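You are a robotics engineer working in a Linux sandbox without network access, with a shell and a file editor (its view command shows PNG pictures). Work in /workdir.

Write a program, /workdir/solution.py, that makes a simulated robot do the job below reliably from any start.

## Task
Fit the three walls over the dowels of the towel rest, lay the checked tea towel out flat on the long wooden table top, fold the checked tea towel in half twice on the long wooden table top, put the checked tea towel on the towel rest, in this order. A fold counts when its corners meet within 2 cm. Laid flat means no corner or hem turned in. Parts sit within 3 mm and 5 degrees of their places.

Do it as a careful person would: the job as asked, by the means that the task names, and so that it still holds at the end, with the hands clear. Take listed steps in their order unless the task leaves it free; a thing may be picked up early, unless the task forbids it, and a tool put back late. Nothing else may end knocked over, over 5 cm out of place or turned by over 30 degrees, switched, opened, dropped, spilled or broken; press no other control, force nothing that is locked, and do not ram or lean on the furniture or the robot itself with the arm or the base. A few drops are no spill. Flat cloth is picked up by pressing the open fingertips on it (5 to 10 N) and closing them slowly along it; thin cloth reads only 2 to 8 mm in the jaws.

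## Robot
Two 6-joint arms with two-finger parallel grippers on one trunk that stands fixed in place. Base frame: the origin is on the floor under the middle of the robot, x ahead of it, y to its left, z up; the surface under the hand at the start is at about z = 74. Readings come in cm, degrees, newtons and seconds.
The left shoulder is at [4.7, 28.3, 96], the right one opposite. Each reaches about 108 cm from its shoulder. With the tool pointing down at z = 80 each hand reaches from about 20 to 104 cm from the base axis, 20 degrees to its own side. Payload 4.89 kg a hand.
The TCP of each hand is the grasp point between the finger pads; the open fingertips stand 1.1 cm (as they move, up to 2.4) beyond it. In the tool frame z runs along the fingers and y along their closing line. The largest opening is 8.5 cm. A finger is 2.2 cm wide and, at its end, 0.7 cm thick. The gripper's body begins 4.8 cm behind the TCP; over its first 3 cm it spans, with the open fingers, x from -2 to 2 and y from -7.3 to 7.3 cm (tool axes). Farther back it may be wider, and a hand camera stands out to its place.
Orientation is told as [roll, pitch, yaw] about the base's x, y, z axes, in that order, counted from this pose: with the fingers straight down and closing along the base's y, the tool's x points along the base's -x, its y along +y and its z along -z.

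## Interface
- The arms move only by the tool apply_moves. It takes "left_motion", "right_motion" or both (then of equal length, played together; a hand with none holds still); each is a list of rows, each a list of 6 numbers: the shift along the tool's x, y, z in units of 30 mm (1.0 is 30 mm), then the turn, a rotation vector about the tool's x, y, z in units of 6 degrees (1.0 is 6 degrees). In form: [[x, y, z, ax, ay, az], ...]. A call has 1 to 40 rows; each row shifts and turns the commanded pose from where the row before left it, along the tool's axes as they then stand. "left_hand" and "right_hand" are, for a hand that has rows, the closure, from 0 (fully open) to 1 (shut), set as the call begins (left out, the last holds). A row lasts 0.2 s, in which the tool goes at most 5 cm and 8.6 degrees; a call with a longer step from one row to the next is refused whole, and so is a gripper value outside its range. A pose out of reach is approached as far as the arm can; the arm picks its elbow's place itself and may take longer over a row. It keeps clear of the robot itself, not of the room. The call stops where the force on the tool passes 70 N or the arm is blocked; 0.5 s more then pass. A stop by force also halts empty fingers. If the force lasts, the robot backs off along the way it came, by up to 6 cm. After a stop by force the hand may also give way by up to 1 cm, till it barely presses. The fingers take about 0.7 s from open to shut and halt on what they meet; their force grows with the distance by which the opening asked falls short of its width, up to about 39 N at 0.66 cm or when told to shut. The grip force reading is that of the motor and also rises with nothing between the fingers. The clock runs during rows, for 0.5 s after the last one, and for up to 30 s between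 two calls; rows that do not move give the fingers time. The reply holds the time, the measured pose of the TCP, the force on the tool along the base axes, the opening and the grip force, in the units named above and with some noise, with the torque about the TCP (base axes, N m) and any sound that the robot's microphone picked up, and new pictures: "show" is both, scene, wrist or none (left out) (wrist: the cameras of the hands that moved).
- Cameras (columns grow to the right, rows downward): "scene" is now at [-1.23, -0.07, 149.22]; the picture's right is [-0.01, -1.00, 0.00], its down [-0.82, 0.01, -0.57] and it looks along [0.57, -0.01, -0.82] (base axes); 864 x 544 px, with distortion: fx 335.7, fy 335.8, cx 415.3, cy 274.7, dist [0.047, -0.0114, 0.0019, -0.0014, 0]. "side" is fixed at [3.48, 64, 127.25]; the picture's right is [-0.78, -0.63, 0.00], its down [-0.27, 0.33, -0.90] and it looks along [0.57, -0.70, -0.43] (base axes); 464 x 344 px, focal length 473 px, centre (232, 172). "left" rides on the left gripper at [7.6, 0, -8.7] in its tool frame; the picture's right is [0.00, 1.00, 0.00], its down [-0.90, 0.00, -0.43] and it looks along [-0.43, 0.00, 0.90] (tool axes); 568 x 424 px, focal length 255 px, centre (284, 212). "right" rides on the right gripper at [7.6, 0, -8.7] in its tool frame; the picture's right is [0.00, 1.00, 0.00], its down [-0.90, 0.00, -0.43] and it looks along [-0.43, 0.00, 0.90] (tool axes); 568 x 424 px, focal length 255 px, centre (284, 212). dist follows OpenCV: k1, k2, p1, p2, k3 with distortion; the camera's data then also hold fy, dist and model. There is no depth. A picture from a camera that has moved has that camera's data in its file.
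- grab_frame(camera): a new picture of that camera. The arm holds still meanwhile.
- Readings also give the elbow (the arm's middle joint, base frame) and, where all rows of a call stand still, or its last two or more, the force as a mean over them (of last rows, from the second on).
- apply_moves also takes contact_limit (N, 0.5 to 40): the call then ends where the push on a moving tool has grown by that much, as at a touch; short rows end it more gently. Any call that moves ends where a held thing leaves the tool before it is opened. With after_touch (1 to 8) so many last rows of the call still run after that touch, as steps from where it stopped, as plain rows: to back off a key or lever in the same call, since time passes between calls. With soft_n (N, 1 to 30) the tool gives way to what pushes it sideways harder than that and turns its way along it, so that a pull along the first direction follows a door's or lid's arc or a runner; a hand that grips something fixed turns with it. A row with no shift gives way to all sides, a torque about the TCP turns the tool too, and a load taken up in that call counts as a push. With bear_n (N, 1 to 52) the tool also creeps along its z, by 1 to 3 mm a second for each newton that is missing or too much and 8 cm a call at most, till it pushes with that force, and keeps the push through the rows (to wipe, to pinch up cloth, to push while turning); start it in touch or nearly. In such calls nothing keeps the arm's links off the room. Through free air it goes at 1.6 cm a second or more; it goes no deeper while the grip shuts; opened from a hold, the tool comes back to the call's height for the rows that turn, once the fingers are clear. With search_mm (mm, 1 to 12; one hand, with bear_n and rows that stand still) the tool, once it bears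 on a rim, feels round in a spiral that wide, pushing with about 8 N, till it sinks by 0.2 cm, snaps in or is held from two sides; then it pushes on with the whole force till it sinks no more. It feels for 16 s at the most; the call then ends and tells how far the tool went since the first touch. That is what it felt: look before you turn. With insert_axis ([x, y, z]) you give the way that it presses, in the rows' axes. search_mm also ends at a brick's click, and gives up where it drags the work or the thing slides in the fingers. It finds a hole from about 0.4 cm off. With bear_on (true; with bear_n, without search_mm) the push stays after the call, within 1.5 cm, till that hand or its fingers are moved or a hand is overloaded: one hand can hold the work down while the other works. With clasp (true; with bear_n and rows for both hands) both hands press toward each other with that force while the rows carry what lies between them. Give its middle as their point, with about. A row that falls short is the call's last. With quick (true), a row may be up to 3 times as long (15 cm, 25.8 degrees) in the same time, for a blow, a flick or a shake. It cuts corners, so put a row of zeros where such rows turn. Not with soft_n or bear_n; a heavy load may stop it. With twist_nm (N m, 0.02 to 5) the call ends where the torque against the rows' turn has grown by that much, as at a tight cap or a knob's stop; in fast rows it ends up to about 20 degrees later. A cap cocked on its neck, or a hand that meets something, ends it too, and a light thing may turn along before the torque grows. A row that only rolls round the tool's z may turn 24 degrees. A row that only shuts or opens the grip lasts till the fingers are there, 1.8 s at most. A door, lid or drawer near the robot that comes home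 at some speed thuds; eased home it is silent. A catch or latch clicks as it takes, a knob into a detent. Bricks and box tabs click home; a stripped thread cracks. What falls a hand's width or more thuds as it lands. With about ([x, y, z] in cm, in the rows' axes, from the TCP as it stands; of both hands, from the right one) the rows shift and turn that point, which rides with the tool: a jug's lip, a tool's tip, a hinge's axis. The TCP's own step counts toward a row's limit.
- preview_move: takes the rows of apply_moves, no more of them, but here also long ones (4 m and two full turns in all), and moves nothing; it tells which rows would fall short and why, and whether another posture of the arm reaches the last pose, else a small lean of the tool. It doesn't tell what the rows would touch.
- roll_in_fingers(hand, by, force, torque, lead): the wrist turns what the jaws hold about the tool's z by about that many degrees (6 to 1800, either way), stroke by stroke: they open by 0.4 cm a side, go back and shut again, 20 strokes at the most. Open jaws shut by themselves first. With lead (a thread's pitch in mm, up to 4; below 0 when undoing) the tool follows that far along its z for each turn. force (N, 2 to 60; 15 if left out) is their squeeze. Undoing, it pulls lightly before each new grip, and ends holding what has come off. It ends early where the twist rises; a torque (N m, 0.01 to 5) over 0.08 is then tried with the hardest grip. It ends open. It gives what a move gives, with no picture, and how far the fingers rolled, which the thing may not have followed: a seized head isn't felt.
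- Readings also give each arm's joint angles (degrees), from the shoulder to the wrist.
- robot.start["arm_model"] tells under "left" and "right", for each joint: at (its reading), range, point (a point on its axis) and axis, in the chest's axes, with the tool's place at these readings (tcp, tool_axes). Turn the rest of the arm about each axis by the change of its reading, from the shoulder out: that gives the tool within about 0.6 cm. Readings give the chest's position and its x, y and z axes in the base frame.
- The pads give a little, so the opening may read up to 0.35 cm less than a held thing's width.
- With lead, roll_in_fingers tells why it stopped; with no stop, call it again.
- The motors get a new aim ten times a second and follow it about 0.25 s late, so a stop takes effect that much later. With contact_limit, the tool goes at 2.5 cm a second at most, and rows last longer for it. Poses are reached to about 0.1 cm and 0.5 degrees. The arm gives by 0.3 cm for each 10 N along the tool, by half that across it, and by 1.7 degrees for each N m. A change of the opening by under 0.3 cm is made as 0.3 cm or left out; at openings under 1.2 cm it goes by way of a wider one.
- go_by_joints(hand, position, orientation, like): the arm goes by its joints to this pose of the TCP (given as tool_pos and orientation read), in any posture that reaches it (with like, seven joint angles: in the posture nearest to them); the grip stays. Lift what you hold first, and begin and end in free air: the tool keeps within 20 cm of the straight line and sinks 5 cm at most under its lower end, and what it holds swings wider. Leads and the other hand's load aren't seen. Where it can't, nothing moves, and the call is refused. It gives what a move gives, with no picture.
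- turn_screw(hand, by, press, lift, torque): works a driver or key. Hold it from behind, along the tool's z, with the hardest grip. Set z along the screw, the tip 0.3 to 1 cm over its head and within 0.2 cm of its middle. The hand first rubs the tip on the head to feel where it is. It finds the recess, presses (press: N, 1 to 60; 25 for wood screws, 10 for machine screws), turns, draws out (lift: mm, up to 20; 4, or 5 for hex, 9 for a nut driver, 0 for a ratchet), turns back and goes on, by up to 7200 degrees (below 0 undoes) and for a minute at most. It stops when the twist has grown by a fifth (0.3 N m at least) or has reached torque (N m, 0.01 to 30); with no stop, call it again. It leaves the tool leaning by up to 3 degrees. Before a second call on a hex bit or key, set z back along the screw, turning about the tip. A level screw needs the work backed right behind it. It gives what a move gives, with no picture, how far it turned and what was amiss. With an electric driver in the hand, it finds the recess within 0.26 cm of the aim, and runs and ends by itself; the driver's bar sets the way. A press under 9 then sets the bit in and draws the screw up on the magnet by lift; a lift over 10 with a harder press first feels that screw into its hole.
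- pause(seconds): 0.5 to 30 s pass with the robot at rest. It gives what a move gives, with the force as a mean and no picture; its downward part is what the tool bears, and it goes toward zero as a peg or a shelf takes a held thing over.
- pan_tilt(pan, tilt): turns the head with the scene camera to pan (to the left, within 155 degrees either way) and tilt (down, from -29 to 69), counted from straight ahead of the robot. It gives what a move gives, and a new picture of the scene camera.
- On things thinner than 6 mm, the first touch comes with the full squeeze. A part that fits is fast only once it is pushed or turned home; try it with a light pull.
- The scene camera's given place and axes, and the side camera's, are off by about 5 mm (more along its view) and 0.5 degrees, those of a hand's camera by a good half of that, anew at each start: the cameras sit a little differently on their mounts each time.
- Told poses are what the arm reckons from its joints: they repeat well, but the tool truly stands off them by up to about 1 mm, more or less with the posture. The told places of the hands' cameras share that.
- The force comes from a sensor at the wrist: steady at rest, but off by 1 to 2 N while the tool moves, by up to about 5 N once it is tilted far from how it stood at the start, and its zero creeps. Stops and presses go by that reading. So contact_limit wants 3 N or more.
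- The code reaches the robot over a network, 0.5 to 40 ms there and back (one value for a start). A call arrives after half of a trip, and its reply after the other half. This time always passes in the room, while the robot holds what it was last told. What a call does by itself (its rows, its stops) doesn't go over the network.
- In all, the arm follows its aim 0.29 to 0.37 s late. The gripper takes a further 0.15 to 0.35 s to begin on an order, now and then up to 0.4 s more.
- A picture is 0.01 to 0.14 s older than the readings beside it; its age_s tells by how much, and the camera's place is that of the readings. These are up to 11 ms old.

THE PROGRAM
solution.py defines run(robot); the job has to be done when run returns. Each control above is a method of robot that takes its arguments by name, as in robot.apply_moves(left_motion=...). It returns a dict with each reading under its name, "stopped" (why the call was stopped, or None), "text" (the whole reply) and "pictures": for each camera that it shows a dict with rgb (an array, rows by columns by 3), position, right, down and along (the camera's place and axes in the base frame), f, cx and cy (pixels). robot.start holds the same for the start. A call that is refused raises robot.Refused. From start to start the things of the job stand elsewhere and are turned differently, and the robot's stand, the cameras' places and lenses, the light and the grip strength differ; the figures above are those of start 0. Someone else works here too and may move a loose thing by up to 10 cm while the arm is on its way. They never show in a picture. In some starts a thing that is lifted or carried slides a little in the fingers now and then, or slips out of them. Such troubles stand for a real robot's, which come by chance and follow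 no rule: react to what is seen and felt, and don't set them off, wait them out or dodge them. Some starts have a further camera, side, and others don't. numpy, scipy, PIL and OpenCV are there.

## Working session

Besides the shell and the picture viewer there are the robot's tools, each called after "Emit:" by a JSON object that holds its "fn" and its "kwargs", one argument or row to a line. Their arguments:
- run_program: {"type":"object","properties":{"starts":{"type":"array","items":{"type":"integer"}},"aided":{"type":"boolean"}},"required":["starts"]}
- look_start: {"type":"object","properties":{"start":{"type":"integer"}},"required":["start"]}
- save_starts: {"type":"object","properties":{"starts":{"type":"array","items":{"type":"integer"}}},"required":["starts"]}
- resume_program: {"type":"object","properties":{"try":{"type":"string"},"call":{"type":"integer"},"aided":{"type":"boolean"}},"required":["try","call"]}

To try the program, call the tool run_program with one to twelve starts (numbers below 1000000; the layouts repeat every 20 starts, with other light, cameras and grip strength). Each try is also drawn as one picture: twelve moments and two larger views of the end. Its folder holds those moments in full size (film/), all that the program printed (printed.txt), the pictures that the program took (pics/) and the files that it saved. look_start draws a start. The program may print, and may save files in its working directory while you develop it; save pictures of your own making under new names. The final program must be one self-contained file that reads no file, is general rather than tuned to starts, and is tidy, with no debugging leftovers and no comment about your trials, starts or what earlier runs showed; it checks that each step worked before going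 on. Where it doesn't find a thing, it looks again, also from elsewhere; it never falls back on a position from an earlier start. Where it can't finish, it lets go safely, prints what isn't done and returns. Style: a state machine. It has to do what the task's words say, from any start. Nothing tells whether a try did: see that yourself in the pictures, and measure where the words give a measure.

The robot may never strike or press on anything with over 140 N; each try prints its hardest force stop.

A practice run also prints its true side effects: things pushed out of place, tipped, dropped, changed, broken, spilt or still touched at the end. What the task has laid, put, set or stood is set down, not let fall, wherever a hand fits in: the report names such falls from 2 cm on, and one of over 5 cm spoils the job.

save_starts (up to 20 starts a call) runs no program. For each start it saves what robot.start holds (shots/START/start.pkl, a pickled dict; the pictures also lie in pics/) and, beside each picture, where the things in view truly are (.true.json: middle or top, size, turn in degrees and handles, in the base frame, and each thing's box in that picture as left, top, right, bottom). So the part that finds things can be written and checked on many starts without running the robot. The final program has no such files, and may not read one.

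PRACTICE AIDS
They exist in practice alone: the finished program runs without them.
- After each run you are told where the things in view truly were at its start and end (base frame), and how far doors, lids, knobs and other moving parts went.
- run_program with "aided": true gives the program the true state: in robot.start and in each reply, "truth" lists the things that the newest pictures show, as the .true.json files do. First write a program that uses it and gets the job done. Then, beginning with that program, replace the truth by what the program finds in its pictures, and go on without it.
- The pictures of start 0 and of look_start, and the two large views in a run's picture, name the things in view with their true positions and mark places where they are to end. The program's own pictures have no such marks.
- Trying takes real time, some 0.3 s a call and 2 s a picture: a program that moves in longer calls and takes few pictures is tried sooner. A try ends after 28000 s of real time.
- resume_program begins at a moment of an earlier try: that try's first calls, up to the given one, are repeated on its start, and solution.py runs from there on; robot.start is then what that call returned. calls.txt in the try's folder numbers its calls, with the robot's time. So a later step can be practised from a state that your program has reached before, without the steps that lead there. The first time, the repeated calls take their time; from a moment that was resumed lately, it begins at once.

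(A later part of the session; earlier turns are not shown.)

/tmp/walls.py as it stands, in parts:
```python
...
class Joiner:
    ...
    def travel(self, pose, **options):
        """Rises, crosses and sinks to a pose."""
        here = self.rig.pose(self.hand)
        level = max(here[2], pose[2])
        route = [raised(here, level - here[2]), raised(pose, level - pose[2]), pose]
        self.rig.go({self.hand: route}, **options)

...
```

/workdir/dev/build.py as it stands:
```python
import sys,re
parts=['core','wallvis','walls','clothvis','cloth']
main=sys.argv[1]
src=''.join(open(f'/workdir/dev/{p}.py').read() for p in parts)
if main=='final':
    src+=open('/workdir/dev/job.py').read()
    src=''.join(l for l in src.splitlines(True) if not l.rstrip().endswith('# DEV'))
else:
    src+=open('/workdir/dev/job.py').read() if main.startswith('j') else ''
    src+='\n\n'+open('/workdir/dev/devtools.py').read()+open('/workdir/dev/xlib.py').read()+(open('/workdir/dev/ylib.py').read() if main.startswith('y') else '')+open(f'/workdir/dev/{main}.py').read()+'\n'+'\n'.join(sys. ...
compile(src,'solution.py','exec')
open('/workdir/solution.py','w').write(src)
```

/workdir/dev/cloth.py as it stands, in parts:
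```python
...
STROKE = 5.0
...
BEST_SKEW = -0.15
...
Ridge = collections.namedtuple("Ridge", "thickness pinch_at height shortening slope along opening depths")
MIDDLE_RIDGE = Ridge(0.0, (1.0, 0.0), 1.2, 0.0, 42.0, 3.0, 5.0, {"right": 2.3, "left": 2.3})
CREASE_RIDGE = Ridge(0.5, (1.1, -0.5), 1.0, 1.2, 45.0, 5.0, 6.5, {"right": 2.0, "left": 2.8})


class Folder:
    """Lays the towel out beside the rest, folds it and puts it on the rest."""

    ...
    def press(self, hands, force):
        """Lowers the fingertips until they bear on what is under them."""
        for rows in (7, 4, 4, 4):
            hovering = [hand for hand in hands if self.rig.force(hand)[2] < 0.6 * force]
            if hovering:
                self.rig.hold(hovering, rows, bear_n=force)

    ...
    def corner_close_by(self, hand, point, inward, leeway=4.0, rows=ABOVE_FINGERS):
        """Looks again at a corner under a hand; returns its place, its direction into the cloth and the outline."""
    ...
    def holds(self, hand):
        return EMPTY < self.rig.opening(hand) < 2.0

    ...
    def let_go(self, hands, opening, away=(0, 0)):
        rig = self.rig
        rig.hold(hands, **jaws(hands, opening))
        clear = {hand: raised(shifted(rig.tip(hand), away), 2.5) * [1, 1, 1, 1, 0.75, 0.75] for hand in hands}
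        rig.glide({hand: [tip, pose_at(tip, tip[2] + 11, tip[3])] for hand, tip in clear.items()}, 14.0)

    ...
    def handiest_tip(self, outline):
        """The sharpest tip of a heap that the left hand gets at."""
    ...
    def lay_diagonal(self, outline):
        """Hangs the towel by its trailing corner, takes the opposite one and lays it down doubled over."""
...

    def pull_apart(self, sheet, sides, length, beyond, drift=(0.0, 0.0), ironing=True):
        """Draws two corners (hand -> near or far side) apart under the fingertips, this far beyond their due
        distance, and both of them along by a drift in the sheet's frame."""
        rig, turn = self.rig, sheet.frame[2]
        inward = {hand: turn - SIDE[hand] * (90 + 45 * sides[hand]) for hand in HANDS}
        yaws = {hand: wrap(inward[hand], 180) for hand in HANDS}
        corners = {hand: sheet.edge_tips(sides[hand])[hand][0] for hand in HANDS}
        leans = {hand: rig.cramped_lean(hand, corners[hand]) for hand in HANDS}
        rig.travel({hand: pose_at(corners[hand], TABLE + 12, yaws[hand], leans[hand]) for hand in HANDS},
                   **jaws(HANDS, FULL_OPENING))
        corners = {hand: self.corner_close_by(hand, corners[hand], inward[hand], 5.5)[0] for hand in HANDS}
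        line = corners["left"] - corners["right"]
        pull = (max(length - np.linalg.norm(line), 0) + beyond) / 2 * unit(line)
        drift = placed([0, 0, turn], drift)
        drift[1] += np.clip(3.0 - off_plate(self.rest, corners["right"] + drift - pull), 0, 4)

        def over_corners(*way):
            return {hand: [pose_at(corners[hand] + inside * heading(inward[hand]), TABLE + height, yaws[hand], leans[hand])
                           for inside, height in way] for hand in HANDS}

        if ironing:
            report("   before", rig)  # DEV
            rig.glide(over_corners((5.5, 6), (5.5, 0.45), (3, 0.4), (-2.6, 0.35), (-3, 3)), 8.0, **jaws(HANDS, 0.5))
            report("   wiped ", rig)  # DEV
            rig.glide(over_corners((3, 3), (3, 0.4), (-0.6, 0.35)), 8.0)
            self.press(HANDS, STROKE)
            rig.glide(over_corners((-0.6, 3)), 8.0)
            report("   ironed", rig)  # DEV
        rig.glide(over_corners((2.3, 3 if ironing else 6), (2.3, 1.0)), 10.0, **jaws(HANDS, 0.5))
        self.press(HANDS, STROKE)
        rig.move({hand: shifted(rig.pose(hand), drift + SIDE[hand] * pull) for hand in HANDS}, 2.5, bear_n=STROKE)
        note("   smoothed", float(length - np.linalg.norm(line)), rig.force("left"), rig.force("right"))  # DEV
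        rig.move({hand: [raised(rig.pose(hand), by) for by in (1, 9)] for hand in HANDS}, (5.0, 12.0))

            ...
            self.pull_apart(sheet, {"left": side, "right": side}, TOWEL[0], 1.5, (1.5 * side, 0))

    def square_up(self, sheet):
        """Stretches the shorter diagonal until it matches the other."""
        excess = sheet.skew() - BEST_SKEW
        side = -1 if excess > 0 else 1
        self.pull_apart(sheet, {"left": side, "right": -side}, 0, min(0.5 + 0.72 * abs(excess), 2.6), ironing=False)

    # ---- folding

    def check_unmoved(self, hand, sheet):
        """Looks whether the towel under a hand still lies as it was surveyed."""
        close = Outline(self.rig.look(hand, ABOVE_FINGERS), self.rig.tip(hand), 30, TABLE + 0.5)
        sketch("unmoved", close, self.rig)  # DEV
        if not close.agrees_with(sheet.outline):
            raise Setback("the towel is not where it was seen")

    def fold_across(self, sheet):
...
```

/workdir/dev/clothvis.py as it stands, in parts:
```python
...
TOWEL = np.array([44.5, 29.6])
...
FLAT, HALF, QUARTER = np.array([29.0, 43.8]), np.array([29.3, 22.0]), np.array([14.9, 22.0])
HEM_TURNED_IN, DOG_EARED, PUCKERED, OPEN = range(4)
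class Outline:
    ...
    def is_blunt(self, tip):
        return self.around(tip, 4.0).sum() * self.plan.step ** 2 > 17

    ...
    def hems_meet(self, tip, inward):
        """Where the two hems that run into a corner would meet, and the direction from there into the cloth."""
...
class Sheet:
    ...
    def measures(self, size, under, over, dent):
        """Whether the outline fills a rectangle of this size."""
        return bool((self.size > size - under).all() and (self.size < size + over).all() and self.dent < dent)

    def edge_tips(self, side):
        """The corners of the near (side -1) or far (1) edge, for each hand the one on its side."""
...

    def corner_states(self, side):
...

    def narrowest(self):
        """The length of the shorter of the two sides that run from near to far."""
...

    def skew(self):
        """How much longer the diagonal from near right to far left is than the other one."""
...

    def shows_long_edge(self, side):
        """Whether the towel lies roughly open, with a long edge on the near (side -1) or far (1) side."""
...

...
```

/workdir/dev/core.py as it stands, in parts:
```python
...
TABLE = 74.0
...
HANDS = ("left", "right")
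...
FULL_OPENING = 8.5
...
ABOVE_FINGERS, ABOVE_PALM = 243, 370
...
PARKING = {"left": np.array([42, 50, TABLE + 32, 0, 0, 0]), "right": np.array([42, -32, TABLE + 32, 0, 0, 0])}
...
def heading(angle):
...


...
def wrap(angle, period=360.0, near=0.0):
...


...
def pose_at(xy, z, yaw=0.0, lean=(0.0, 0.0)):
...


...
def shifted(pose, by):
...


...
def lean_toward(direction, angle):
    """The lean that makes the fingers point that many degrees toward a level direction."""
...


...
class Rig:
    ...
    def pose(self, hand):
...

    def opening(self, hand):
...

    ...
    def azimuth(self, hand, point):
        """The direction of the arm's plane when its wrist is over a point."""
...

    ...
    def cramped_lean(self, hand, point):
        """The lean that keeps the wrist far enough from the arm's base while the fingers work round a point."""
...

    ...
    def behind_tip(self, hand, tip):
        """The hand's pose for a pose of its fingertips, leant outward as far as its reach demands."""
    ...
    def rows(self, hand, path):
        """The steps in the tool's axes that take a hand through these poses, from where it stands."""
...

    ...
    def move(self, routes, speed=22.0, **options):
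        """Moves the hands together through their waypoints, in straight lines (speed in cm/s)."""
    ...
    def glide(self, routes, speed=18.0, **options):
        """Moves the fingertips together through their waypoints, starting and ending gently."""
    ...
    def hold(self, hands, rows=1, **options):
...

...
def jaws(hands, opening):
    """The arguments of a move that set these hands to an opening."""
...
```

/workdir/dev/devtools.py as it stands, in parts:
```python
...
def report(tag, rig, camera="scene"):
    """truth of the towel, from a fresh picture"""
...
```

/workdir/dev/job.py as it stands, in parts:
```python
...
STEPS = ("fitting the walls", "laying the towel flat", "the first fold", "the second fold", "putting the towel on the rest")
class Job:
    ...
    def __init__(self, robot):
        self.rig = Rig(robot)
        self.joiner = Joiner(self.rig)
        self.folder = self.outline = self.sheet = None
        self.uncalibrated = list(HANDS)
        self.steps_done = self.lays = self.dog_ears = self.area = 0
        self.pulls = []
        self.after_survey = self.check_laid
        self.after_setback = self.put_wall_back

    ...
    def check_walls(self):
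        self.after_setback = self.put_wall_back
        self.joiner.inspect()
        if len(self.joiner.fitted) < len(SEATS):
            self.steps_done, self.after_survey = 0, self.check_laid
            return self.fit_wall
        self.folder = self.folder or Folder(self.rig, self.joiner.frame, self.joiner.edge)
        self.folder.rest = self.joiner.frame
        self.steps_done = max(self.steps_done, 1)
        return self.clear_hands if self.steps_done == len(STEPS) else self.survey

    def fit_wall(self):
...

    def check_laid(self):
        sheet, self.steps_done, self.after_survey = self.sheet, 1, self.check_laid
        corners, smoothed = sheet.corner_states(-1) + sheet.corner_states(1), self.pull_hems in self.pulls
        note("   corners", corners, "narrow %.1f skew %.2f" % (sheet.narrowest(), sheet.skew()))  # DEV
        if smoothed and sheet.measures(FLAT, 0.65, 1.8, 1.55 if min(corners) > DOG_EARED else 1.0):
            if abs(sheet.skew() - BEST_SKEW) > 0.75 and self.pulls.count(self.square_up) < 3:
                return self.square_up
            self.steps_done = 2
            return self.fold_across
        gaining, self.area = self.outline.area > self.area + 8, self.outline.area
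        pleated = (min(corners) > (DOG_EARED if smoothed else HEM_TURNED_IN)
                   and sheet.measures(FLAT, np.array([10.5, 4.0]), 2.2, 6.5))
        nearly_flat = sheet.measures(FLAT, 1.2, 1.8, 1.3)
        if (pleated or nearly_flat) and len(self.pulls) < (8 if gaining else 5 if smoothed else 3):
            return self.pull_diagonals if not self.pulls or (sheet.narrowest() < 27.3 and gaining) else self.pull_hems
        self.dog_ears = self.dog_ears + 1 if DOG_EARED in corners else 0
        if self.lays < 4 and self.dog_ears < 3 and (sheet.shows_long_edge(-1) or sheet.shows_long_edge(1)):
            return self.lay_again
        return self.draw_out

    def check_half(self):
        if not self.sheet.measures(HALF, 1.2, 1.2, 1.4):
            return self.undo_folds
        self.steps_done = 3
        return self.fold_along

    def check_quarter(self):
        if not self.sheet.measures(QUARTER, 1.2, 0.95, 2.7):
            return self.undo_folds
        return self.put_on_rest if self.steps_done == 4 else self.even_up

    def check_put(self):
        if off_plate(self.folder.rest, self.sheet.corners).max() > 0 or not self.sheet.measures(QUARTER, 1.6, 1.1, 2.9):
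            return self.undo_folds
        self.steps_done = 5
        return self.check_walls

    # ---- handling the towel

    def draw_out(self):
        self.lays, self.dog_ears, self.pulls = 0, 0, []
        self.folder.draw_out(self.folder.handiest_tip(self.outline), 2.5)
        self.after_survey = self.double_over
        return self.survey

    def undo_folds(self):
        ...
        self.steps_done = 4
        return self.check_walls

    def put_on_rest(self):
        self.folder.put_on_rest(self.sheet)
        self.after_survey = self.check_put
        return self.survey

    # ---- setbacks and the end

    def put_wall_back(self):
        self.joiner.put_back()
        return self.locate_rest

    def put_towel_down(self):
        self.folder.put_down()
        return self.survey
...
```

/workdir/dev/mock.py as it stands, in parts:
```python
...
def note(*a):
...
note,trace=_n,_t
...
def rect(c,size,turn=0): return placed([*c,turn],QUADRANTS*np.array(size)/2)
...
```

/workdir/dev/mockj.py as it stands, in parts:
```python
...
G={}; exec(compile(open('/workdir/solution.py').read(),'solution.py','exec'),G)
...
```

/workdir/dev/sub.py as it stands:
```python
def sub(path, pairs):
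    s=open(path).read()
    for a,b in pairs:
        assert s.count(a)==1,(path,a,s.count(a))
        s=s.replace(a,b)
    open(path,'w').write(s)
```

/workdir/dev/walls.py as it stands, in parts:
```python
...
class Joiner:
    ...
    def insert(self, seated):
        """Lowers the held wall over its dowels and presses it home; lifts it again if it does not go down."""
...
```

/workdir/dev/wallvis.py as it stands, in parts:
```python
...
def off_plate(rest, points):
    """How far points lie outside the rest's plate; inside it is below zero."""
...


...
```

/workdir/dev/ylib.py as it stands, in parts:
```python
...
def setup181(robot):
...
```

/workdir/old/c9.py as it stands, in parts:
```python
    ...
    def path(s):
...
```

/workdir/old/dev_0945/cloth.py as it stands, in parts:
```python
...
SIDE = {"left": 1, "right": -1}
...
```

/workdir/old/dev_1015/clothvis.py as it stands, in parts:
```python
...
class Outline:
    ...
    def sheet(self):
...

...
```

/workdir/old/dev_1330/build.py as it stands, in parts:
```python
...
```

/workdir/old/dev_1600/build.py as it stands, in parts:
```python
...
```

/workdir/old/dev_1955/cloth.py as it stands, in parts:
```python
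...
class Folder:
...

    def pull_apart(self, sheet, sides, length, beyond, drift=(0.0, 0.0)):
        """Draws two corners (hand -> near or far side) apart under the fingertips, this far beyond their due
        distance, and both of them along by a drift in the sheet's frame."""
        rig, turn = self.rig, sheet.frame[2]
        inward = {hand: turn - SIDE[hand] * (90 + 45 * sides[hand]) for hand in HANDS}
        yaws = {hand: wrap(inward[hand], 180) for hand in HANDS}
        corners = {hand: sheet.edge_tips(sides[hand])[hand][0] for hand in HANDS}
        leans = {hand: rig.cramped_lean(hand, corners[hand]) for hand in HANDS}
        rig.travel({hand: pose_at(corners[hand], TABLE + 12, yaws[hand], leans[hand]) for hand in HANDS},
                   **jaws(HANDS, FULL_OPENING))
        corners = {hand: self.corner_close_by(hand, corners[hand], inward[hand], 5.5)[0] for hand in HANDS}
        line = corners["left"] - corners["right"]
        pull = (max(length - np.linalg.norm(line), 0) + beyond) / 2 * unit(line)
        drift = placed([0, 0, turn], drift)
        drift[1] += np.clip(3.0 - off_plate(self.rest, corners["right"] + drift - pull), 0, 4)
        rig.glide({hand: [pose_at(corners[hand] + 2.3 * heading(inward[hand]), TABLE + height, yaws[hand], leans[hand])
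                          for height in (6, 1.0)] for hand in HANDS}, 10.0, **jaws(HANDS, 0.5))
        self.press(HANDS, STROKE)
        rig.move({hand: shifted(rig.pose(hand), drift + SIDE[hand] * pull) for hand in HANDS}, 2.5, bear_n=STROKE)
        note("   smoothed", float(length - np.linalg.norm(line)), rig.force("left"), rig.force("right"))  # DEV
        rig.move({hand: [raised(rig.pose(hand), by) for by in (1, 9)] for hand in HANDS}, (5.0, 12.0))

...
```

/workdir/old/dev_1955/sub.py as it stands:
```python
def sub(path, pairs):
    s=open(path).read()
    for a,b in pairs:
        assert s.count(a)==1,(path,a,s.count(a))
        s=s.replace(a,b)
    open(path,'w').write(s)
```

```bash
cd /workdir && cp -r dev old/dev_2130 && python3 - <<'EOF'
import sys; sys.path.insert(0,'dev')
from sub import sub
s=open('dev/cloth.py').read()
a=s.index("        def over_corners(*way):"); b=s.index("        self.press(HANDS, STROKE)\n        rig.move({hand: shifted(rig.pose(hand), drift")
s=s[:a]+'''        rig.glide({hand: [pose_at(corners[hand] + 2.3 * heading(inward[hand]), TABLE + height, yaws[hand], leans[hand])
                          for height in (6, 1)] for hand in HANDS}, 10.0, **jaws(HANDS, 0.5))
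'''+s[b:]
s=s.replace("drift=(0.0, 0.0), ironing=True):","drift=(0.0, 0.0)):").replace(", 2.6), ironing=False)",", 2.6))")
s=s.replace("        drift[1] += np.clip(3.0 - off_plate(self.rest, corners[\"right\"] + drift - pull), 0, 4)\n\n","        drift[1] += np.clip(3.0 - off_plate(self.rest, corners[\"right\"] + drift - pull), 0, 4)\n")
s=s.replace('''    # ---- folding
''','''    def worst_curl(self, sheet):
        """Looks at each corner from outside, where a tip that is raised or turned in falls short of its hems."""
        rig, curls = self.rig, []
        for side in (-1, 1):
            corners = {hand: point for hand, (point, _) in sheet.edge_tips(side).items()}
            rig.travel({hand: pose_at(point + [1 + side, 3 * SIDE[hand]], TABLE + 7, -90 * SIDE[hand],
                                      rig.cramped_lean(hand, point)) for hand, point in corners.items()},
                       **jaws(HANDS, FULL_OPENING))
            for hand, point in corners.items():
                inward = sheet.frame[2] - SIDE[hand] * (90 + 45 * side)
                tip, _, close = self.corner_close_by(hand, point, inward, rows=ABOVE_PALM)
                due, inward = close.hems_meet(tip, inward)
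                curls.append(Curl((tip - due) @ heading(inward), hand, side, due, inward, sheet.outline.is_blunt(point)))
        note("   curls", [round(float(curl.short), 2) for curl in curls], [int(curl.blunt) for curl in curls])  # DEV
        return max(curls, key=lambda curl: curl.short)

    def unbend(self, curl):
        """Grips a tip that stands up by its faces, bends it the other way by turning the corner over like a page,
        and lays it back with the hand leant so that it is not bent up again."""
        rig, hand, inward = self.rig, curl.hand, heading(curl.inward)
        hinge, yaw = curl.due + 1.75 * inward, wrap(curl.inward + 90, 180, -90 * SIDE[hand])
        upright, leant = rig.cramped_lean(hand, hinge), lean_toward(inward, 32)
        if rig.cramped_lean(hand, hinge - 13 * inward).any():
            leant = lean_toward([0, -SIDE[hand]], 40) + upright

        def way(*points):
            return {hand: [pose_at(hinge + inside * inward, TABLE + height, yaw, lean) for inside, height, lean in points]}

        rig.travel({hand: way((0, 8, upright))[hand][0]}, **jaws([hand], 4.5))
        rig.glide(way((0, 0.45, upright)), 10.0)
        rig.hold([hand], **jaws([hand], 0))
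        report("   flap w %.2f" % rig.opening(hand), rig, hand)  # DEV
        if self.holds(hand):
            rig.glide(way((1, 3, upright), (5, 4, upright), (8, 1.5, upright), (9, 0.6, upright)), 8.0)
            rig.glide(way((8, 2.5, upright), (5, 5, leant), (1.5, 3.5, leant)), 8.0)
            rig.hold([hand], **jaws([hand], 2.5))
            rig.glide(way((-1.5, 7.5, leant), (-2, 12, upright)), 8.0)
        else:
            self.let_go([hand], 4.5)

    # ---- folding
''')
s=s.replace('''CREASE_RIDGE = Ridge(0.5, (1.1, -0.5), 1.0, 1.2, 45.0, 5.0, 6.5, {"right": 2.0, "left": 2.8})
''','''CREASE_RIDGE = Ridge(0.5, (1.1, -0.5), 1.0, 1.2, 45.0, 5.0, 6.5, {"right": 2.0, "left": 2.8})
# A corner seen from outside: how far its tip falls short of its due place; whose and on which side it is;
# that place and the direction from it into the cloth; and whether it looks cut off from above too.
Curl = collections.namedtuple("Curl", "short hand side due inward blunt")
''')
open('dev/cloth.py','w').write(s)

sub('dev/job.py',[
('''        self.folder = self.outline = self.sheet = None
        self.uncalibrated = list(HANDS)
        self.steps_done = self.lays = self.dog_ears = self.area = 0
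        self.pulls = []
''','''        self.folder = self.outline = self.sheet = self.curl = None
        self.uncalibrated = list(HANDS)
        self.steps_done = self.lays = self.dog_ears = self.area = 0
        self.treatments = []
'''),
('''        return self.clear_hands if self.steps_done == len(STEPS) else self.survey
''','''        return self.survey
'''),
])
s=open('dev/job.py').read()
a=s.index("    def check_laid(self):"); b=s.index("    # ---- setbacks and the end")
s=s[:a]+'''    def check_laid(self):
        sheet, done, self.steps_done, self.after_survey = self.sheet, self.treatments, 1, self.check_laid
        corners, smoothed = sheet.corner_states(-1) + sheet.corner_states(1), self.pull_hems in done
        note("   corners", corners, "narrow %.1f skew %.2f" % (sheet.narrowest(), sheet.skew()))  # DEV
        dent = 1.0 if HEM_TURNED_IN in corners else 2.4 if DOG_EARED in corners and self.check_corners not in done else 1.55
        if smoothed and sheet.measures(FLAT, 0.65, 1.8, dent):
            if self.check_corners not in done:
                return self.check_corners
            if abs(sheet.skew() - BEST_SKEW) > 0.75 and done.count(self.square_up) < 3:
                return self.square_up
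            self.steps_done = 2
            return self.fold_across
        gaining, self.area = self.outline.area > self.area + 8, self.outline.area
        pleated = (min(corners) > (DOG_EARED if smoothed else HEM_TURNED_IN)
                   and sheet.measures(FLAT, np.array([10.5, 4.0]), 2.2, 3.9 if DOG_EARED in corners else 6.5))
        nearly_flat = sheet.measures(FLAT, 1.2, 1.8, max(dent, 1.3))
        if (pleated or nearly_flat) and len(done) < (8 if gaining else 5 if smoothed or nearly_flat else 3):
            return self.pull_diagonals if not done or (sheet.narrowest() < 27.3 and gaining and not nearly_flat) else self.pull_hems
        self.dog_ears = self.dog_ears + 1 if DOG_EARED in corners else 0
        if self.lays < 4 and self.dog_ears < 3 and (sheet.shows_long_edge(-1) or sheet.shows_long_edge(1)):
            return self.lay_again
        return self.draw_out

    def check_corners(self):
        """A tip that stands up is unbent; one that stays turned in all the same lies underneath."""
        self.curl, tries = self.folder.worst_curl(self.sheet), self.treatments.count(self.unbend)
        if self.curl.short < (0.95 if tries == 0 else 1.15 if tries < 3 else 1.3):
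            self.treatments.append(self.check_corners)
            return self.check_laid
        if tries < (1 if self.curl.blunt else 3):
            return self.unbend
        return self.turn_over if self.curl.blunt else self.lay_again

    def check_folds(self):
        if self.steps_done > 2 and self.sheet.measures(QUARTER, 1.2, 0.95, 2.7):
            return self.put_on_rest if self.steps_done == 4 else self.even_up
        if self.sheet.measures(HALF, 1.2, 1.2, 1.4):
            self.steps_done = 3
            return self.fold_along
        return self.undo_folds

    def check_put(self):
        outside = off_plate(self.folder.rest, self.sheet.corners)
        if outside.min() > 2:
            return self.check_folds
        if outside.max() > 0 or not self.sheet.measures(QUARTER, 1.6, 1.1, 2.9):
            return self.undo_folds
        self.steps_done = 5
        return self.clear_hands

    # ---- handling the towel

    def start_afresh(self):
        self.lays, self.dog_ears, self.treatments = 0, 0, []

    def draw_out(self):
        self.start_afresh()
        self.folder.draw_out(self.folder.handiest_tip(self.outline), 2.5)
        self.after_survey = self.double_over
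        return self.survey

    def undo_folds(self):
        """Draws a towel whose layers still lie together out by the corner where they are open."""
        if self.outline.area > 0.55 * TOWEL.prod() or self.sheet.dent > 4:
            return self.check_laid
        self.steps_done, self.after_survey = 1, self.check_laid
        self.folder.draw_out(self.sheet.tips[2], 4.2)
        self.after_survey = self.double_over
        return self.survey

    def double_over(self):
        self.after_survey = self.check_laid
        if self.folder.lay_diagonal(self.outline) > TOWEL[0]:
            self.after_survey = self.open_out
        return self.survey

    def open_out(self):
        self.after_survey = self.check_laid
        self.folder.open_out(self.outline)
        return self.survey

    def lay_again(self):
        """Lays the towel out from its better long edge; the one that trailed last time is seldom the worse."""
        self.lays, self.treatments = self.lays + 1, []
        side = max((self.folder.trailing, -self.folder.trailing),
                   key=lambda side: (self.sheet.shows_long_edge(side), min(*self.sheet.corner_states(side), PUCKERED)))
        note("   side", side, "trailing", self.folder.trailing)  # DEV
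        self.folder.lay_again(self.sheet, side)
        return self.survey

    def turn_over(self):
        self.start_afresh()
        self.folder.turn_over(self.sheet, -self.curl.side)
        self.after_survey = self.lay_back
        return self.survey

    def lay_back(self):
        """Lets the strip that stayed turned over hang down and trail."""
        self.after_survey = self.check_laid
        if not self.sheet.shows_long_edge(self.folder.trailing):
            return self.check_laid
        self.folder.lay_again(self.sheet, self.folder.trailing)
        return self.survey

    def pull_diagonals(self):
        self.treatments.append(self.pull_diagonals)
        self.folder.pull_diagonals(self.sheet)
        return self.survey

    def pull_hems(self):
        self.treatments.append(self.pull_hems)
        self.folder.pull_hems(self.sheet)
        return self.survey

    def unbend(self):
        self.treatments.append(self.unbend)
        self.folder.unbend(self.curl)
        return self.survey

    def square_up(self):
        self.treatments.append(self.square_up)
        self.folder.square_up(self.sheet)
        return self.survey

    def fold_across(self):
        self.start_afresh()
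        self.after_survey = self.check_folds
        self.folder.fold_across(self.sheet)
        return self.survey

    def fold_along(self):
        self.folder.fold_along(self.sheet)
        return self.survey

    def even_up(self):
        self.folder.even_up(self.sheet)
        self.steps_done = 4
        return self.check_walls

    def put_on_rest(self):
        self.after_survey = self.check_put
        self.folder.put_on_rest(self.sheet)
        return self.check_walls

'''+s[b:]
open('dev/job.py','w').write(s)
EOF
grep -n "def report" -A14 dev/*.py | head -40; cat dev/j1.py; cat dev/mockj.py; grep -n "def off_plate" -A8 dev/*.py; grep -n "def inspect" -A28 dev/walls.py
```

```text
dev/devtools.py:36:def report(tag, rig, camera="scene"):
dev/devtools.py-37-    """truth of the towel, from a fresh picture"""
dev/devtools.py-38-    if "truth" not in rig.robot.start: return None
dev/devtools.py-39-    t = truth_of(rig, camera=camera)
dev/devtools.py-40-    if t is None: note(tag, "no truth"); return None
dev/devtools.py-41-    return tell(tag, t)
dev/devtools.py-42-def tell(tag, t):
dev/devtools.py-43-    K = np.array(t["own_corners"])
dev/devtools.py-44-    note(tag, t["own_corners"], t["lies_open"], t.get("top_z"), "gaps", [round(float(np.linalg.norm(K[i] - K[j])), 1) for i, j in ((0, 1), (3, 2), (0, 3), (1, 2), (0, 2), (1, 3))])
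dev/devtools.py-45-    return K
dev/devtools.py-46-_look = Rig.look
dev/devtools.py-47-def _look2(self, camera, rows=None):
dev/devtools.py-48-    r = self.robot.grab_frame(camera=camera)
dev/devtools.py-49-    self.truth = r.get("truth", [])
dev/devtools.py-50-    return View(r["pictures"][camera], self.fix[camera], rows)
TIME_LIMIT = 1000
"""runs the built solution.py's state machine on the mock (walls stubbed), with a painted towel that follows the steps"""
import sys; sys.argv=sys.argv[:1]
exec(open('/workdir/dev/mock.py').read().split("if __name__")[0])
G={}; exec(compile(open('/workdir/solution.py').read(),'solution.py','exec'),G)
m=Mock(0); m.poly=rect((52,20),(24,44),2); m.gridturn=2
J=G['Joiner']; F=G['Folder']
def find_rest(s): s.frame=np.array([59.5,-20.5,-85.]); s.edge=28.
def inspect(s): s.fitted=list(G['SEATS'])
J.find_rest,J.inspect,J.calibrate_camera=find_rest,inspect,lambda s,h:None
flat=rect((52,20),(29,44),2)
for name,poly in (('lay_again',rect((52,20),(24,44),2)),('pull_diagonals',flat),('pull_hems',flat+[[0,0],[0,1.2],[0,1.2],[0,0]]),('square_up',flat),('fold_across',rect((52,12),(29.4,22),2)),('fold_along',rect((53,12),(15,22),2)),('even_up',rect((53,12),(15,22),2)),('put_on_rest',rect((59,-20),(15,22),2))):
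    def wrap_(fn,poly):
        def g(self,*a): fn(self,*a); m.poly=poly
        return g
    setattr(F,name,wrap_(getattr(F,name),poly))
G['run'](m)
import os
if os.path.exists('/tmp/mock/log.txt'): print(' '.join(l.split(']',1)[1].strip().replace('STATE ','') for l in open('/tmp/mock/log.txt') if any(k in l for k in ('STATE','SETBACK','corners','Error'))))
dev/wallvis.py:42:def off_plate(rest, points):
dev/wallvis.py-43-    """How far points lie outside the rest's plate; inside it is below zero."""
dev/wallvis.py-44-    return np.max(np.abs(seen_from(rest, points)) - PLATE_SIZE / 2, axis=-1)
dev/wallvis.py-45-
dev/wallvis.py-46-
dev/wallvis.py-47-def dark_wood(plan, table):
dev/wallvis.py-48-    red, yellow, bright = tints(plan.rgb)
dev/wallvis.py-49-    red, yellow = red - table[0], yellow - table[1]
dev/wallvis.py-50-    return (plan.seen & (red > 0.04) & (red < 0.5) & (red - 0.4 * yellow > 0.075) & (yellow > -0.2)
77:    def inspect(self):
78-        """Looks down on the rest, and learns where it lies and which walls sit on it."""
79-        self.rig.park("left")
80-        holes, dowels = {}, {}
81-        for back, height in ((7, 27), (13, 23), (1, 31)):
82-            view = self.look_from(self.frame[:2] - [back, 0], height)
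83-            holes = {**find_pegs(view, self.frame, range(3), 1.0), **holes}
84-            dowels = {**find_pegs(view, self.frame, (), 1.0), **dowels}
85-            covered = {seat for seat in range(3) if {2 * seat, 2 * seat + 1} <= set(holes)}
86-            frame, pegs = frame_from_pegs({**dowels, **{i: holes[i] for i in holes if i // 2 in covered}}, 0.25)
87-            note("inspect", frame, list(pegs), covered, frame is not None and np.round([np.linalg.norm(placed(frame, DOWELS[i]) - p[:2]) for i, p in pegs.items()], 2))  # DEV
88-            if len(pegs) == 6:
89-                break
90-        if len(pegs) < 4:
91-            self.frame = None
92-            raise Setback("the towel rest is not where it was")
93-        self.frame, self.fitted = frame, {seat for seat in covered if {2 * seat, 2 * seat + 1} <= set(pegs)}
94-
95-    def seated(self, seat):
96-        return Wall(SEATS[seat][0], placed(self.frame, SEATS[seat][1]))
97-
98-    def standing(self, view):
99-        """The walls that a view shows upright on the table, clear of the rest."""
100-        return [wall for wall in find_walls(view) if off_plate(self.frame, wall.spine()).min() > 0.5]
101-
102-    def count_walls(self):
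103-        """The loose walls that stand on the table, and the kinds of those that are missing."""
104-        walls, missing = [], [SEATS[seat][0] for seat in range(3) if seat not in self.fitted]
105-        before_rest = (self.look_from(self.frame[:2] - back, 26) for back in ([26, 0], [22, 10], [22, -10]))
```

```bash
cd /workdir && python3 - <<'EOF'
s=open('dev/mockj.py').read()
if 'worst_curl' not in s:
    s=s.replace("G['run'](m)","""_wc=F.worst_curl; cnt=[0]
def wc(self,sheet):
    c=_wc(self,sheet); cnt[0]+=1
    return c._replace(short=1.5,blunt=True) if cnt[0]<4 else c
F.worst_curl=wc
G['run'](m)""").replace("(('lay_again',","(('turn_over',rect((52,20),(20,44),2)),('lay_again',")
    open('dev/mockj.py','w').write(s)
EOF
echo "TIME_LIMIT = 1250" > dev/j1.py; python3 dev/build.py j1 && python3 dev/mockj.py; grep curls /tmp/mock/log.txt; python3 dev/mock.py 0,10,1 2>&1 | tail -12; cat dev/mock.py | head -70
```

```text
The job is done.
locate_rest calibrate locate_rest calibrate locate_rest check_walls survey check_laid corners [3, 3, 3, 2] narrow 23.7 skew -0.05 pull_diagonals survey check_laid corners [3, 3, 3, 2] narrow 28.7 skew 0.29 pull_hems survey check_laid corners [3, 3, 2, 3] narrow 28.8 skew 2.07 check_corners unbend survey check_laid corners [3, 3, 2, 3] narrow 28.8 skew 2.07 check_corners turn_over survey lay_back survey check_laid corners [3, 3, 3, 2] narrow 23.7 skew -0.23 pull_diagonals survey check_laid corners [3, 3, 3, 2] narrow 28.6 skew 0.20 pull_hems survey check_laid corners [3, 3, 2, 3] narrow 28.8 skew 2.07 check_corners unbend survey check_laid corners [3, 3, 2, 3] narrow 28.8 skew 2.07 check_corners check_laid corners [3, 3, 2, 3] narrow 28.8 skew 2.07 square_up survey check_laid corners [3, 3, 3, 2] narrow 28.7 skew 0.24 fold_across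 survey check_folds fold_along survey check_folds even_up check_walls survey check_folds put_on_rest check_walls survey check_put clear_hands
[   1| 71.8]    curls [0.2, 0.37, 0.37, 0.2] [0, 0, 0, 0]
[   2|101.1]    curls [0.2, 0.39, 0.24, 0.2] [0, 0, 0, 0]
[   3|241.1]    curls [0.2, 0.37, 0.37, 0.2] [0, 0, 0, 0]
[   4|270.4]    curls [0.2, 0.37, 0.37, 0.2] [0, 0, 0, 0]
   draw ok 31 s
   diag ok 54 s
   open ok 39 s
   again ok 39 s
   again+ ok 39 s
   diag ok 34 s
   hems ok 26 s
   square ok 16 s
   across ok 29 s
   along ok 43 s
   even ok 39 s
   put ok 43 s
"""kinematic mock with a painted towel, to catch python errors and check reach"""
import pickle, sys, numpy as np, cv2
from scipy.spatial.transform import Rotation as R
src=''.join(open(f'/workdir/dev/{p}.py').read() for p in ['core','wallvis','walls','clothvis','cloth'])
exec(compile(src,'all.py','exec'))
np.set_printoptions(precision=1, suppress=True, linewidth=220)
VERB=[False]
def note(*a):
    if VERB[0]: print(*a)
def trace(rig,c,a):
    if VERB[0]: print('   %5.1f'%rig.now['time'],[len(a[k]) for k in a if k.endswith('motion')],rig.tip('left'),rig.tip('right'),{k:v for k,v in a.items() if not k.endswith('motion')})
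import os; os.makedirs('/tmp/mock',exist_ok=True); os.chdir('/tmp/mock'); os.system('rm -f /tmp/mock/sk_*')
_n,_t=note,trace
exec(open('/workdir/dev/devtools.py').read()+open('/workdir/dev/xlib.py').read())
note,trace=_n,_t
class Mock:
    class Refused(Exception): pass
    def __init__(s,n):
        s.start=pickle.load(open(f'/workdir/shots/{n}/start.pkl','rb')); s.now=dict(s.start); s.poly=None; s.gridturn=0; s.mind=99
    def axes(s,h): return R.from_euler('xyz',s.now[h+'_orientation'],degrees=True).as_matrix()@TOOL_DOWN
    def apply_moves(s,**a):
        s.now=dict(s.now); s.now['stopped']=None
        n=0
        for h in HANDS:
            if h+'_motion' not in a: continue
            A=s.axes(h); p=np.array(s.now[h+'_tool_pos'],float); rows=a[h+'_motion']; n=len(rows)
            assert 1<=n<=40
            if 'contact_limit' in a and len([k for k in a if k.endswith('motion')])==2: rows=rows[:max(1,int(len(rows)*0.45))]
            for r in rows:
                r=np.array(r); assert np.linalg.norm(r[:3])*3<=(15 if a.get('quick') else 5) and np.linalg.norm(r[3:])*6<=8.6,r
                p=p+A@r[:3]*3; A=A@R.from_rotvec(r[3:]*6,degrees=True).as_matrix()
            s.now[h+'_ft_force']=[0,0,0]
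            if 'bear_n' in a: s.now[h+'_ft_force']=[0,0,7]
            s.now[h+'_tool_pos']=p.tolist(); s.now[h+'_orientation']=R.from_matrix(A@TOOL_DOWN).as_euler('xyz',degrees=True).tolist()
            if h+'_hand' in a: s.now[h+'_grip_width']=max(8.5*(1-a[h+'_hand']),0.3)
        s.now['time']+=0.5+0.2*n
        return s.now
    def grab_frame(s,camera):
        if camera=='scene': pic=dict(s.start['pictures']['scene'])
        else:
            A=s.axes(camera); pic=dict(position=np.array(s.now[camera+'_tool_pos'])+A@CAMERA_IN_TOOL,right=A@[0,1,0],down=A@[-.9026,0,-.4305],along=A@[-.4305,0,.9026],f=255,cx=284,cy=212,rgb=np.zeros((424,568,3),np.uint8))
        v=View(pic); H,W=pic['rgb'].shape[:2]; px=np.dstack(np.meshgrid(np.arange(W),np.arange(H))).reshape(-1,2)
        q=v.on_level(px,74.3); img=np.tile(np.array([200,170,125],np.uint8),(H*W,1))
        m=np.zeros((1000,1000),np.uint8); cv2.fillPoly(m,[np.round((np.array(s.poly)+[0,100])*5).astype(np.int32)],1)
        c=np.clip(np.round((q+[0,100])*5),0,999).astype(int); inside=m[c[:,1],c[:,0]]>0
        l=placed([0,0,-s.gridturn],q-s.poly[0]); white=(np.abs(l%5-2.5)<0.45).any(1)
        img[inside]=[190,50,50]; img[inside&white]=[230,225,220]
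        pic['rgb']=img.reshape(H,W,3); return {'pictures':{camera:pic}}
def rect(c,size,turn=0): return placed([*c,turn],QUADRANTS*np.array(size)/2)
if __name__=='__main__':
    import json
    for n in map(int,sys.argv[1].split(',')):
        VERB[0]=len(sys.argv)>2
        m=Mock(n); rig=Rig(m)
        T=json.load(open(f'/workdir/shots/{n}/pics/000_scene.true.json')); T=T if isinstance(T,list) else T['things']
        t=[t for t in T if t['name']=='towel rest'][0]; rest=np.array([*t['centre'][:2],t['yaw']])
        edge=find_table_edge(View(m.start['pictures']['scene']),rest); f=Folder(rig,rest,edge); print(n,'edge',edge,'middle',f.middle,'rest',rest)
        def stage(name,poly,fn,gt=0):
            m.poly=np.array(poly); m.gridturn=gt; t0=rig.now['time']
            if VERB[0]: print('==',name)
            try: o=f.survey(); fn(o); print('  ',name,'ok %.0f s'%(rig.now['time']-t0))
            except Setback as e: print('  ',name,'SETBACK',e)
        x,y=f.drag_lane(),f.middle[1]
        stage('draw',rect((edge+20,20),(20,25),20),lambda o:f.draw_out(f.handiest_tip(o),2.5))
        stage('diag',[(x,y+18),(x+9,y+6),(x+5,y-12),(x,y-22),(x-7,y-10),(x-8,y+6)],f.lay_diagonal)
        e=f.middle-[15,3]
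        stage('open',[e+[0,-26],e+[23,-11],e+[16,0],e+[23,11],e+[0,26]],f.open_out,33)
        PROFILE[0]=True
        stage('again',rect(f.middle,(30,45),3),lambda o:f.lay_again(Sheet(o),-1),3)
        stage('again+',rect(f.middle,(30,45),3),lambda o:f.lay_again(Sheet(o),1),3)
```

```bash
cd /workdir && cat > dev/y6.py <<'EOF'
def run(robot):
    rig, f = setup181(robot)
    rig.travel(PARKING, **jaws(HANDS, FULL_OPENING))
    glide, travel, hold, holds, rep = rig.glide, rig.travel, rig.hold, f.holds, globals()["report"]
    globals()["report"] = lambda *a: None
    for hand, side, xs, ys in (("left", -1, (33, 36, 42), (32, 42, 50)), ("right", -1, (33, 42), (-12, 5)), ("left", 1, (63, 86), (32, 50)), ("right", 1, (63, 86), (-12, 5))):
        for x in xs:
            for y in ys:
                tips = []
                rig.glide = rig.travel = lambda routes, *a, **k: tips.extend(np.atleast_2d(routes[hand]))
                rig.hold = lambda *a, **k: None; f.holds = lambda h: True
                tips.append(pose_at(np.array([x, y]) + [1 + side, 3 * SIDE[hand]], TABLE + 7, -90 * SIDE[hand], rig.cramped_lean(hand, np.array([x, y]))))
                f.unbend(Curl(1, hand, side, np.array([x, y], float), -SIDE[hand] * (90 + 45 * side), False))
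                poses = [rig.behind_tip(hand, t) for t in tips]
                text = robot.preview_move(**{hand + "_motion": rig.rows(hand, poses)})["text"]
                note(hand, x, y, "lean", np.round(poses[-3][4:]), text[:330])
EOF
python3 dev/build.py y6
```

```text
(no output)
```

Emit:
{"fn": "resume_program", "kwargs": {
  "try": "055_start181",
  "call": 236,
  "aided": true
}}

```text
start 181: the program ran to its end; ended at 489 s after 22 calls; force stops 0; side effects: none; picture: runs/060_start181/film.png
truly, at the start (base frame, cm): towel rest middle [50.6, -16.2, 75.5], turned -89.0 degrees; long wall middle [33.7, -23.0, 75.8], turned -84.0 degrees; short wall middle [27.5, -26.2, 75.8], turned -91.0 degrees; short wall middle [22.8, -29.7, 75.8], turned -90.0 degrees; checked tea towel middle [49.0, 15.9, 76.1], its own corners [[47.9, 25.1, 76.9], [43.0, 11.6, 74.1], [45.2, 6.5, 75.9], [58.1, 23.8, 74.1]], 23% lying open; long wooden table top top [54.0, 5.0, 74.0], turned 90.0 degrees; towel rest top [49.7, -16.2, 75.2], turned -89.0 degrees; descaler box middle [44.5, -53.0, 75.4], turned 0.0 degrees; sponge box middle [54.0, -60.5, 75.8], turned -90.0 degrees; scourer box middle [41.5, -61.5, 75.9], turned 0.0 degrees; glove box middle [31.0, -53.0, 75.3], turned 0.0 degrees; towel rest leaflet middle [76.7, -14.4, 87.3], turned -87.0 degrees; dish soap box middle [29.0, -61.5, 75.5], turned 0.0 degrees
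truly, at the end (base frame, cm): towel rest middle [51.5, -21.1, 75.5], turned -89.0 degrees; long wall middle [33.7, -23.0, 75.8], turned -84.0 degrees; short wall middle [27.5, -26.2, 75.8], turned -91.0 degrees; short wall middle [22.8, -29.7, 75.8], turned -90.0 degrees; checked tea towel middle [44.4, 26.2, 74.1], its own corners [[57.7, 3.8, 74.1], [56.1, 47.3, 75.5], [38.9, 48.4, 75.1], [39.3, 4.2, 74.3]], 83% lying open; long wooden table top top [54.0, 5.0, 74.0], turned 90.0 degrees; towel rest top [50.6, -21.2, 75.2], turned -89.0 degrees; cutlery cup middle [53.5, 62.5, 78.3], turned -90.0 degrees; drying peg middle [53.5, 69.4, 77.4], turned -90.0 degrees; glass tier middle [39.0, 69.8, 76.1], turned -90.0 degrees; descaler box middle [44.5, -53.0, 75.4], turned 0.0 degrees; glove box middle [31.0, -53.0, 75.3], turned 0.0 degrees; drying peg middle [53.5, 75.2, 77.4], turned -90.0 degrees; scourer box middle [41.5, -61.5, 75.9], turned 0.0 degrees; sponge box middle [54.0, -60.5, 75.8], turned -90.0 degrees
```

```bash
cd /workdir && cat runs/060_start181/log.txt | cut -c1-400
```

```text
[   4|488.4] left 33 32 lean [-39.   2.] left hand would fall short: row 11 (row 11: joint 6 at its end (1 is at the shoulder); short by 5.1 cm and 1.0 degrees; another posture of the arm reaches the last pose)
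[   4|488.4] left 33 42 lean [-40.   7.] left hand would fall short: row 9, 10, 11, 12 (row 9: joint 6 at its end (1 is at the shoulder); short by 0.9 cm and 8.0 degrees; another posture of the arm reaches the last pose)
[   5|488.4] left 33 50 lean [-41.   6.] left hand would fall short: row 9, 10 (row 9: joint 6 at its end (1 is at the shoulder); short by 1.2 cm and 9.0 degrees; another posture of the arm reaches the last pose)
[   5|488.4] left 36 32 lean [-40.   0.] left hand would fall short: row 11 (row 11: joint 6 at its end (1 is at the shoulder); short by 4.1 cm and 0.0 degrees; another posture of the arm reaches the last pose)
[   5|488.4] left 36 42 lean [-40.   1.] left hand would fall short: row 9, 10, 11, 12 (row 9: joint 6 at its end (1 is at the shoulder); short by 1.0 cm and 8.0 degrees; another posture of the arm reaches the last pose)
[   6|488.4] left 36 50 lean [-40.   0.] left hand would fall short: row 9, 10, 11 (row 9: joint 6 at its end (1 is at the shoulder); short by 1.5 cm and 11.0 degrees; another posture of the arm reaches the last pose)
[   6|488.4] left 42 32 lean [-40.   0.] every row is in reach
[   6|488.4] left 42 42 lean [-40.   0.] left hand would fall short: row 9, 10, 11, 12 (row 9: joint 6 at its end (1 is at the shoulder); short by 0.3 cm and 2.0 degrees; another posture of the arm reaches the last pose)
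[   6|488.4] left 42 50 lean [-23. -23.] left hand would fall short: row 9, 10, 11 (row 9: joint 6 at its end (1 is at the shoulder); short by 0.5 cm and 3.0 degrees; another posture of the arm reaches the last pose)
[   7|488.4] right 33 -12 lean [40.  0.] every row is in reach
[   7|488.4] right 33 5 lean [ 23. -23.] every row is in reach
[   7|488.4] right 42 -12 lean [ 23. -23.] every row is in reach
[   7|488.4] right 42 5 lean [ 23. -23.] every row is in reach
[   8|488.4] left 63 32 lean [-23.  23.] every row is in reach
[   8|488.4] left 63 50 lean [-23.  23.] every row is in reach
[   8|488.4] left 86 32 lean [-23.  23.] every row is in reach
[   8|488.4] left 86 50 lean [-23.  23.] every row is in reach
[   9|488.4] right 63 -12 lean [23. 23.] every row is in reach
[   9|488.4] right 63 5 lean [23. 23.] every row is in reach
[   9|488.4] right 86 -12 lean [23. 21.] every row is in reach
[   9|488.4] right 86 5 lean [28. 12.] every row is in reach
```

```bash
cd /workdir && python3 - <<'EOF'
import sys; sys.path.insert(0,'dev')
from sub import sub
sub('dev/cloth.py',[('''        hinge, yaw = curl.due + 1.75 * inward, wrap(curl.inward + 90, 180, -90 * SIDE[hand])
''','''        hinge = curl.due + 1.75 * inward
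        yaw = wrap(curl.inward + 90, 180, rig.azimuth(hand, hinge) - 30 * SIDE[hand])
''')])
sub('dev/y6.py',[('''    for hand, side, xs, ys in (("left", -1, (33, 36, 42), (32, 42, 50)), ("right", -1, (33, 42), (-12, 5)), ("left", 1, (63, 86), (32, 50)), ("right", 1, (63, 86), (-12, 5))):''',
'''    for hand, side, xs, ys in (("left", -1, (32, 36, 42), (32, 42, 50)), ("right", -1, (33, 42), (-12, 5))):''')])
EOF
python3 dev/build.py y6
```

```text
(no output)
```

Emit:
{"fn": "resume_program", "kwargs": {
  "try": "055_start181",
  "call": 236,
  "aided": true
}}

```text
start 181: the program ran to its end; ended at 489 s after 14 calls; force stops 0; side effects: none; picture: runs/061_start181/film.png
truly, at the start (base frame, cm): towel rest middle [50.6, -16.2, 75.5], turned -89.0 degrees; long wall middle [33.7, -23.0, 75.8], turned -84.0 degrees; short wall middle [27.5, -26.2, 75.8], turned -91.0 degrees; short wall middle [22.8, -29.7, 75.8], turned -90.0 degrees; checked tea towel middle [49.0, 15.9, 76.1], its own corners [[47.9, 25.1, 76.9], [43.0, 11.6, 74.1], [45.2, 6.5, 75.9], [58.1, 23.8, 74.1]], 23% lying open; long wooden table top top [54.0, 5.0, 74.0], turned 90.0 degrees; towel rest top [49.7, -16.2, 75.2], turned -89.0 degrees; descaler box middle [44.5, -53.0, 75.4], turned 0.0 degrees; sponge box middle [54.0, -60.5, 75.8], turned -90.0 degrees; scourer box middle [41.5, -61.5, 75.9], turned 0.0 degrees; glove box middle [31.0, -53.0, 75.3], turned 0.0 degrees; towel rest leaflet middle [76.7, -14.4, 87.3], turned -87.0 degrees; dish soap box middle [29.0, -61.5, 75.5], turned 0.0 degrees
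truly, at the end (base frame, cm): towel rest middle [51.5, -21.1, 75.5], turned -89.0 degrees; long wall middle [33.7, -23.0, 75.8], turned -84.0 degrees; short wall middle [27.5, -26.2, 75.8], turned -91.0 degrees; short wall middle [22.8, -29.7, 75.8], turned -90.0 degrees; checked tea towel middle [44.4, 26.2, 74.1], its own corners [[57.7, 3.8, 74.1], [56.1, 47.3, 75.5], [38.9, 48.4, 75.1], [39.3, 4.2, 74.3]], 83% lying open; long wooden table top top [54.0, 5.0, 74.0], turned 90.0 degrees; towel rest top [50.6, -21.2, 75.2], turned -89.0 degrees; cutlery cup middle [53.5, 62.5, 78.3], turned -90.0 degrees; drying peg middle [53.5, 69.4, 77.4], turned -90.0 degrees; glass tier middle [39.0, 69.8, 76.1], turned -90.0 degrees; descaler box middle [44.5, -53.0, 75.4], turned 0.0 degrees; glove box middle [31.0, -53.0, 75.3], turned 0.0 degrees; drying peg middle [53.5, 75.2, 77.4], turned -90.0 degrees; scourer box middle [41.5, -61.5, 75.9], turned 0.0 degrees; sponge box middle [54.0, -60.5, 75.8], turned -90.0 degrees
```

```bash
cd /workdir && cat runs/061_start181/log.txt | cut -c1-400
```

```text
[   3|488.4] left 32 32 lean [-38.   4.] every row is in reach
[   3|488.4] left 32 42 lean [-40.  10.] every row is in reach
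[   4|488.4] left 32 50 lean [-42.   8.] every row is in reach
[   4|488.4] left 36 32 lean [-40.   0.] every row is in reach
[   4|488.4] left 36 42 lean [-40.   1.] every row is in reach
[   4|488.4] left 36 50 lean [-40.   0.] every row is in reach
[   4|488.4] left 42 32 lean [-40.   0.] every row is in reach
[   5|488.4] left 42 42 lean [-40.   0.] every row is in reach
[   5|488.4] left 42 50 lean [-23. -23.] every row is in reach
[   5|488.4] right 33 -12 lean [40.  0.] every row is in reach
[   5|488.4] right 33 5 lean [ 23. -23.] every row is in reach
[   5|488.4] right 42 -12 lean [ 23. -23.] every row is in reach
[   6|488.4] right 42 5 lean [ 23. -23.] every row is in reach
```

```bash
cd /workdir && python3 dev/build.py j1 && python3 dev/mockj.py | head -1 && rm -rf old/dev_2135 && cp -r dev old/dev_2135
```

```text
The job is done.
```

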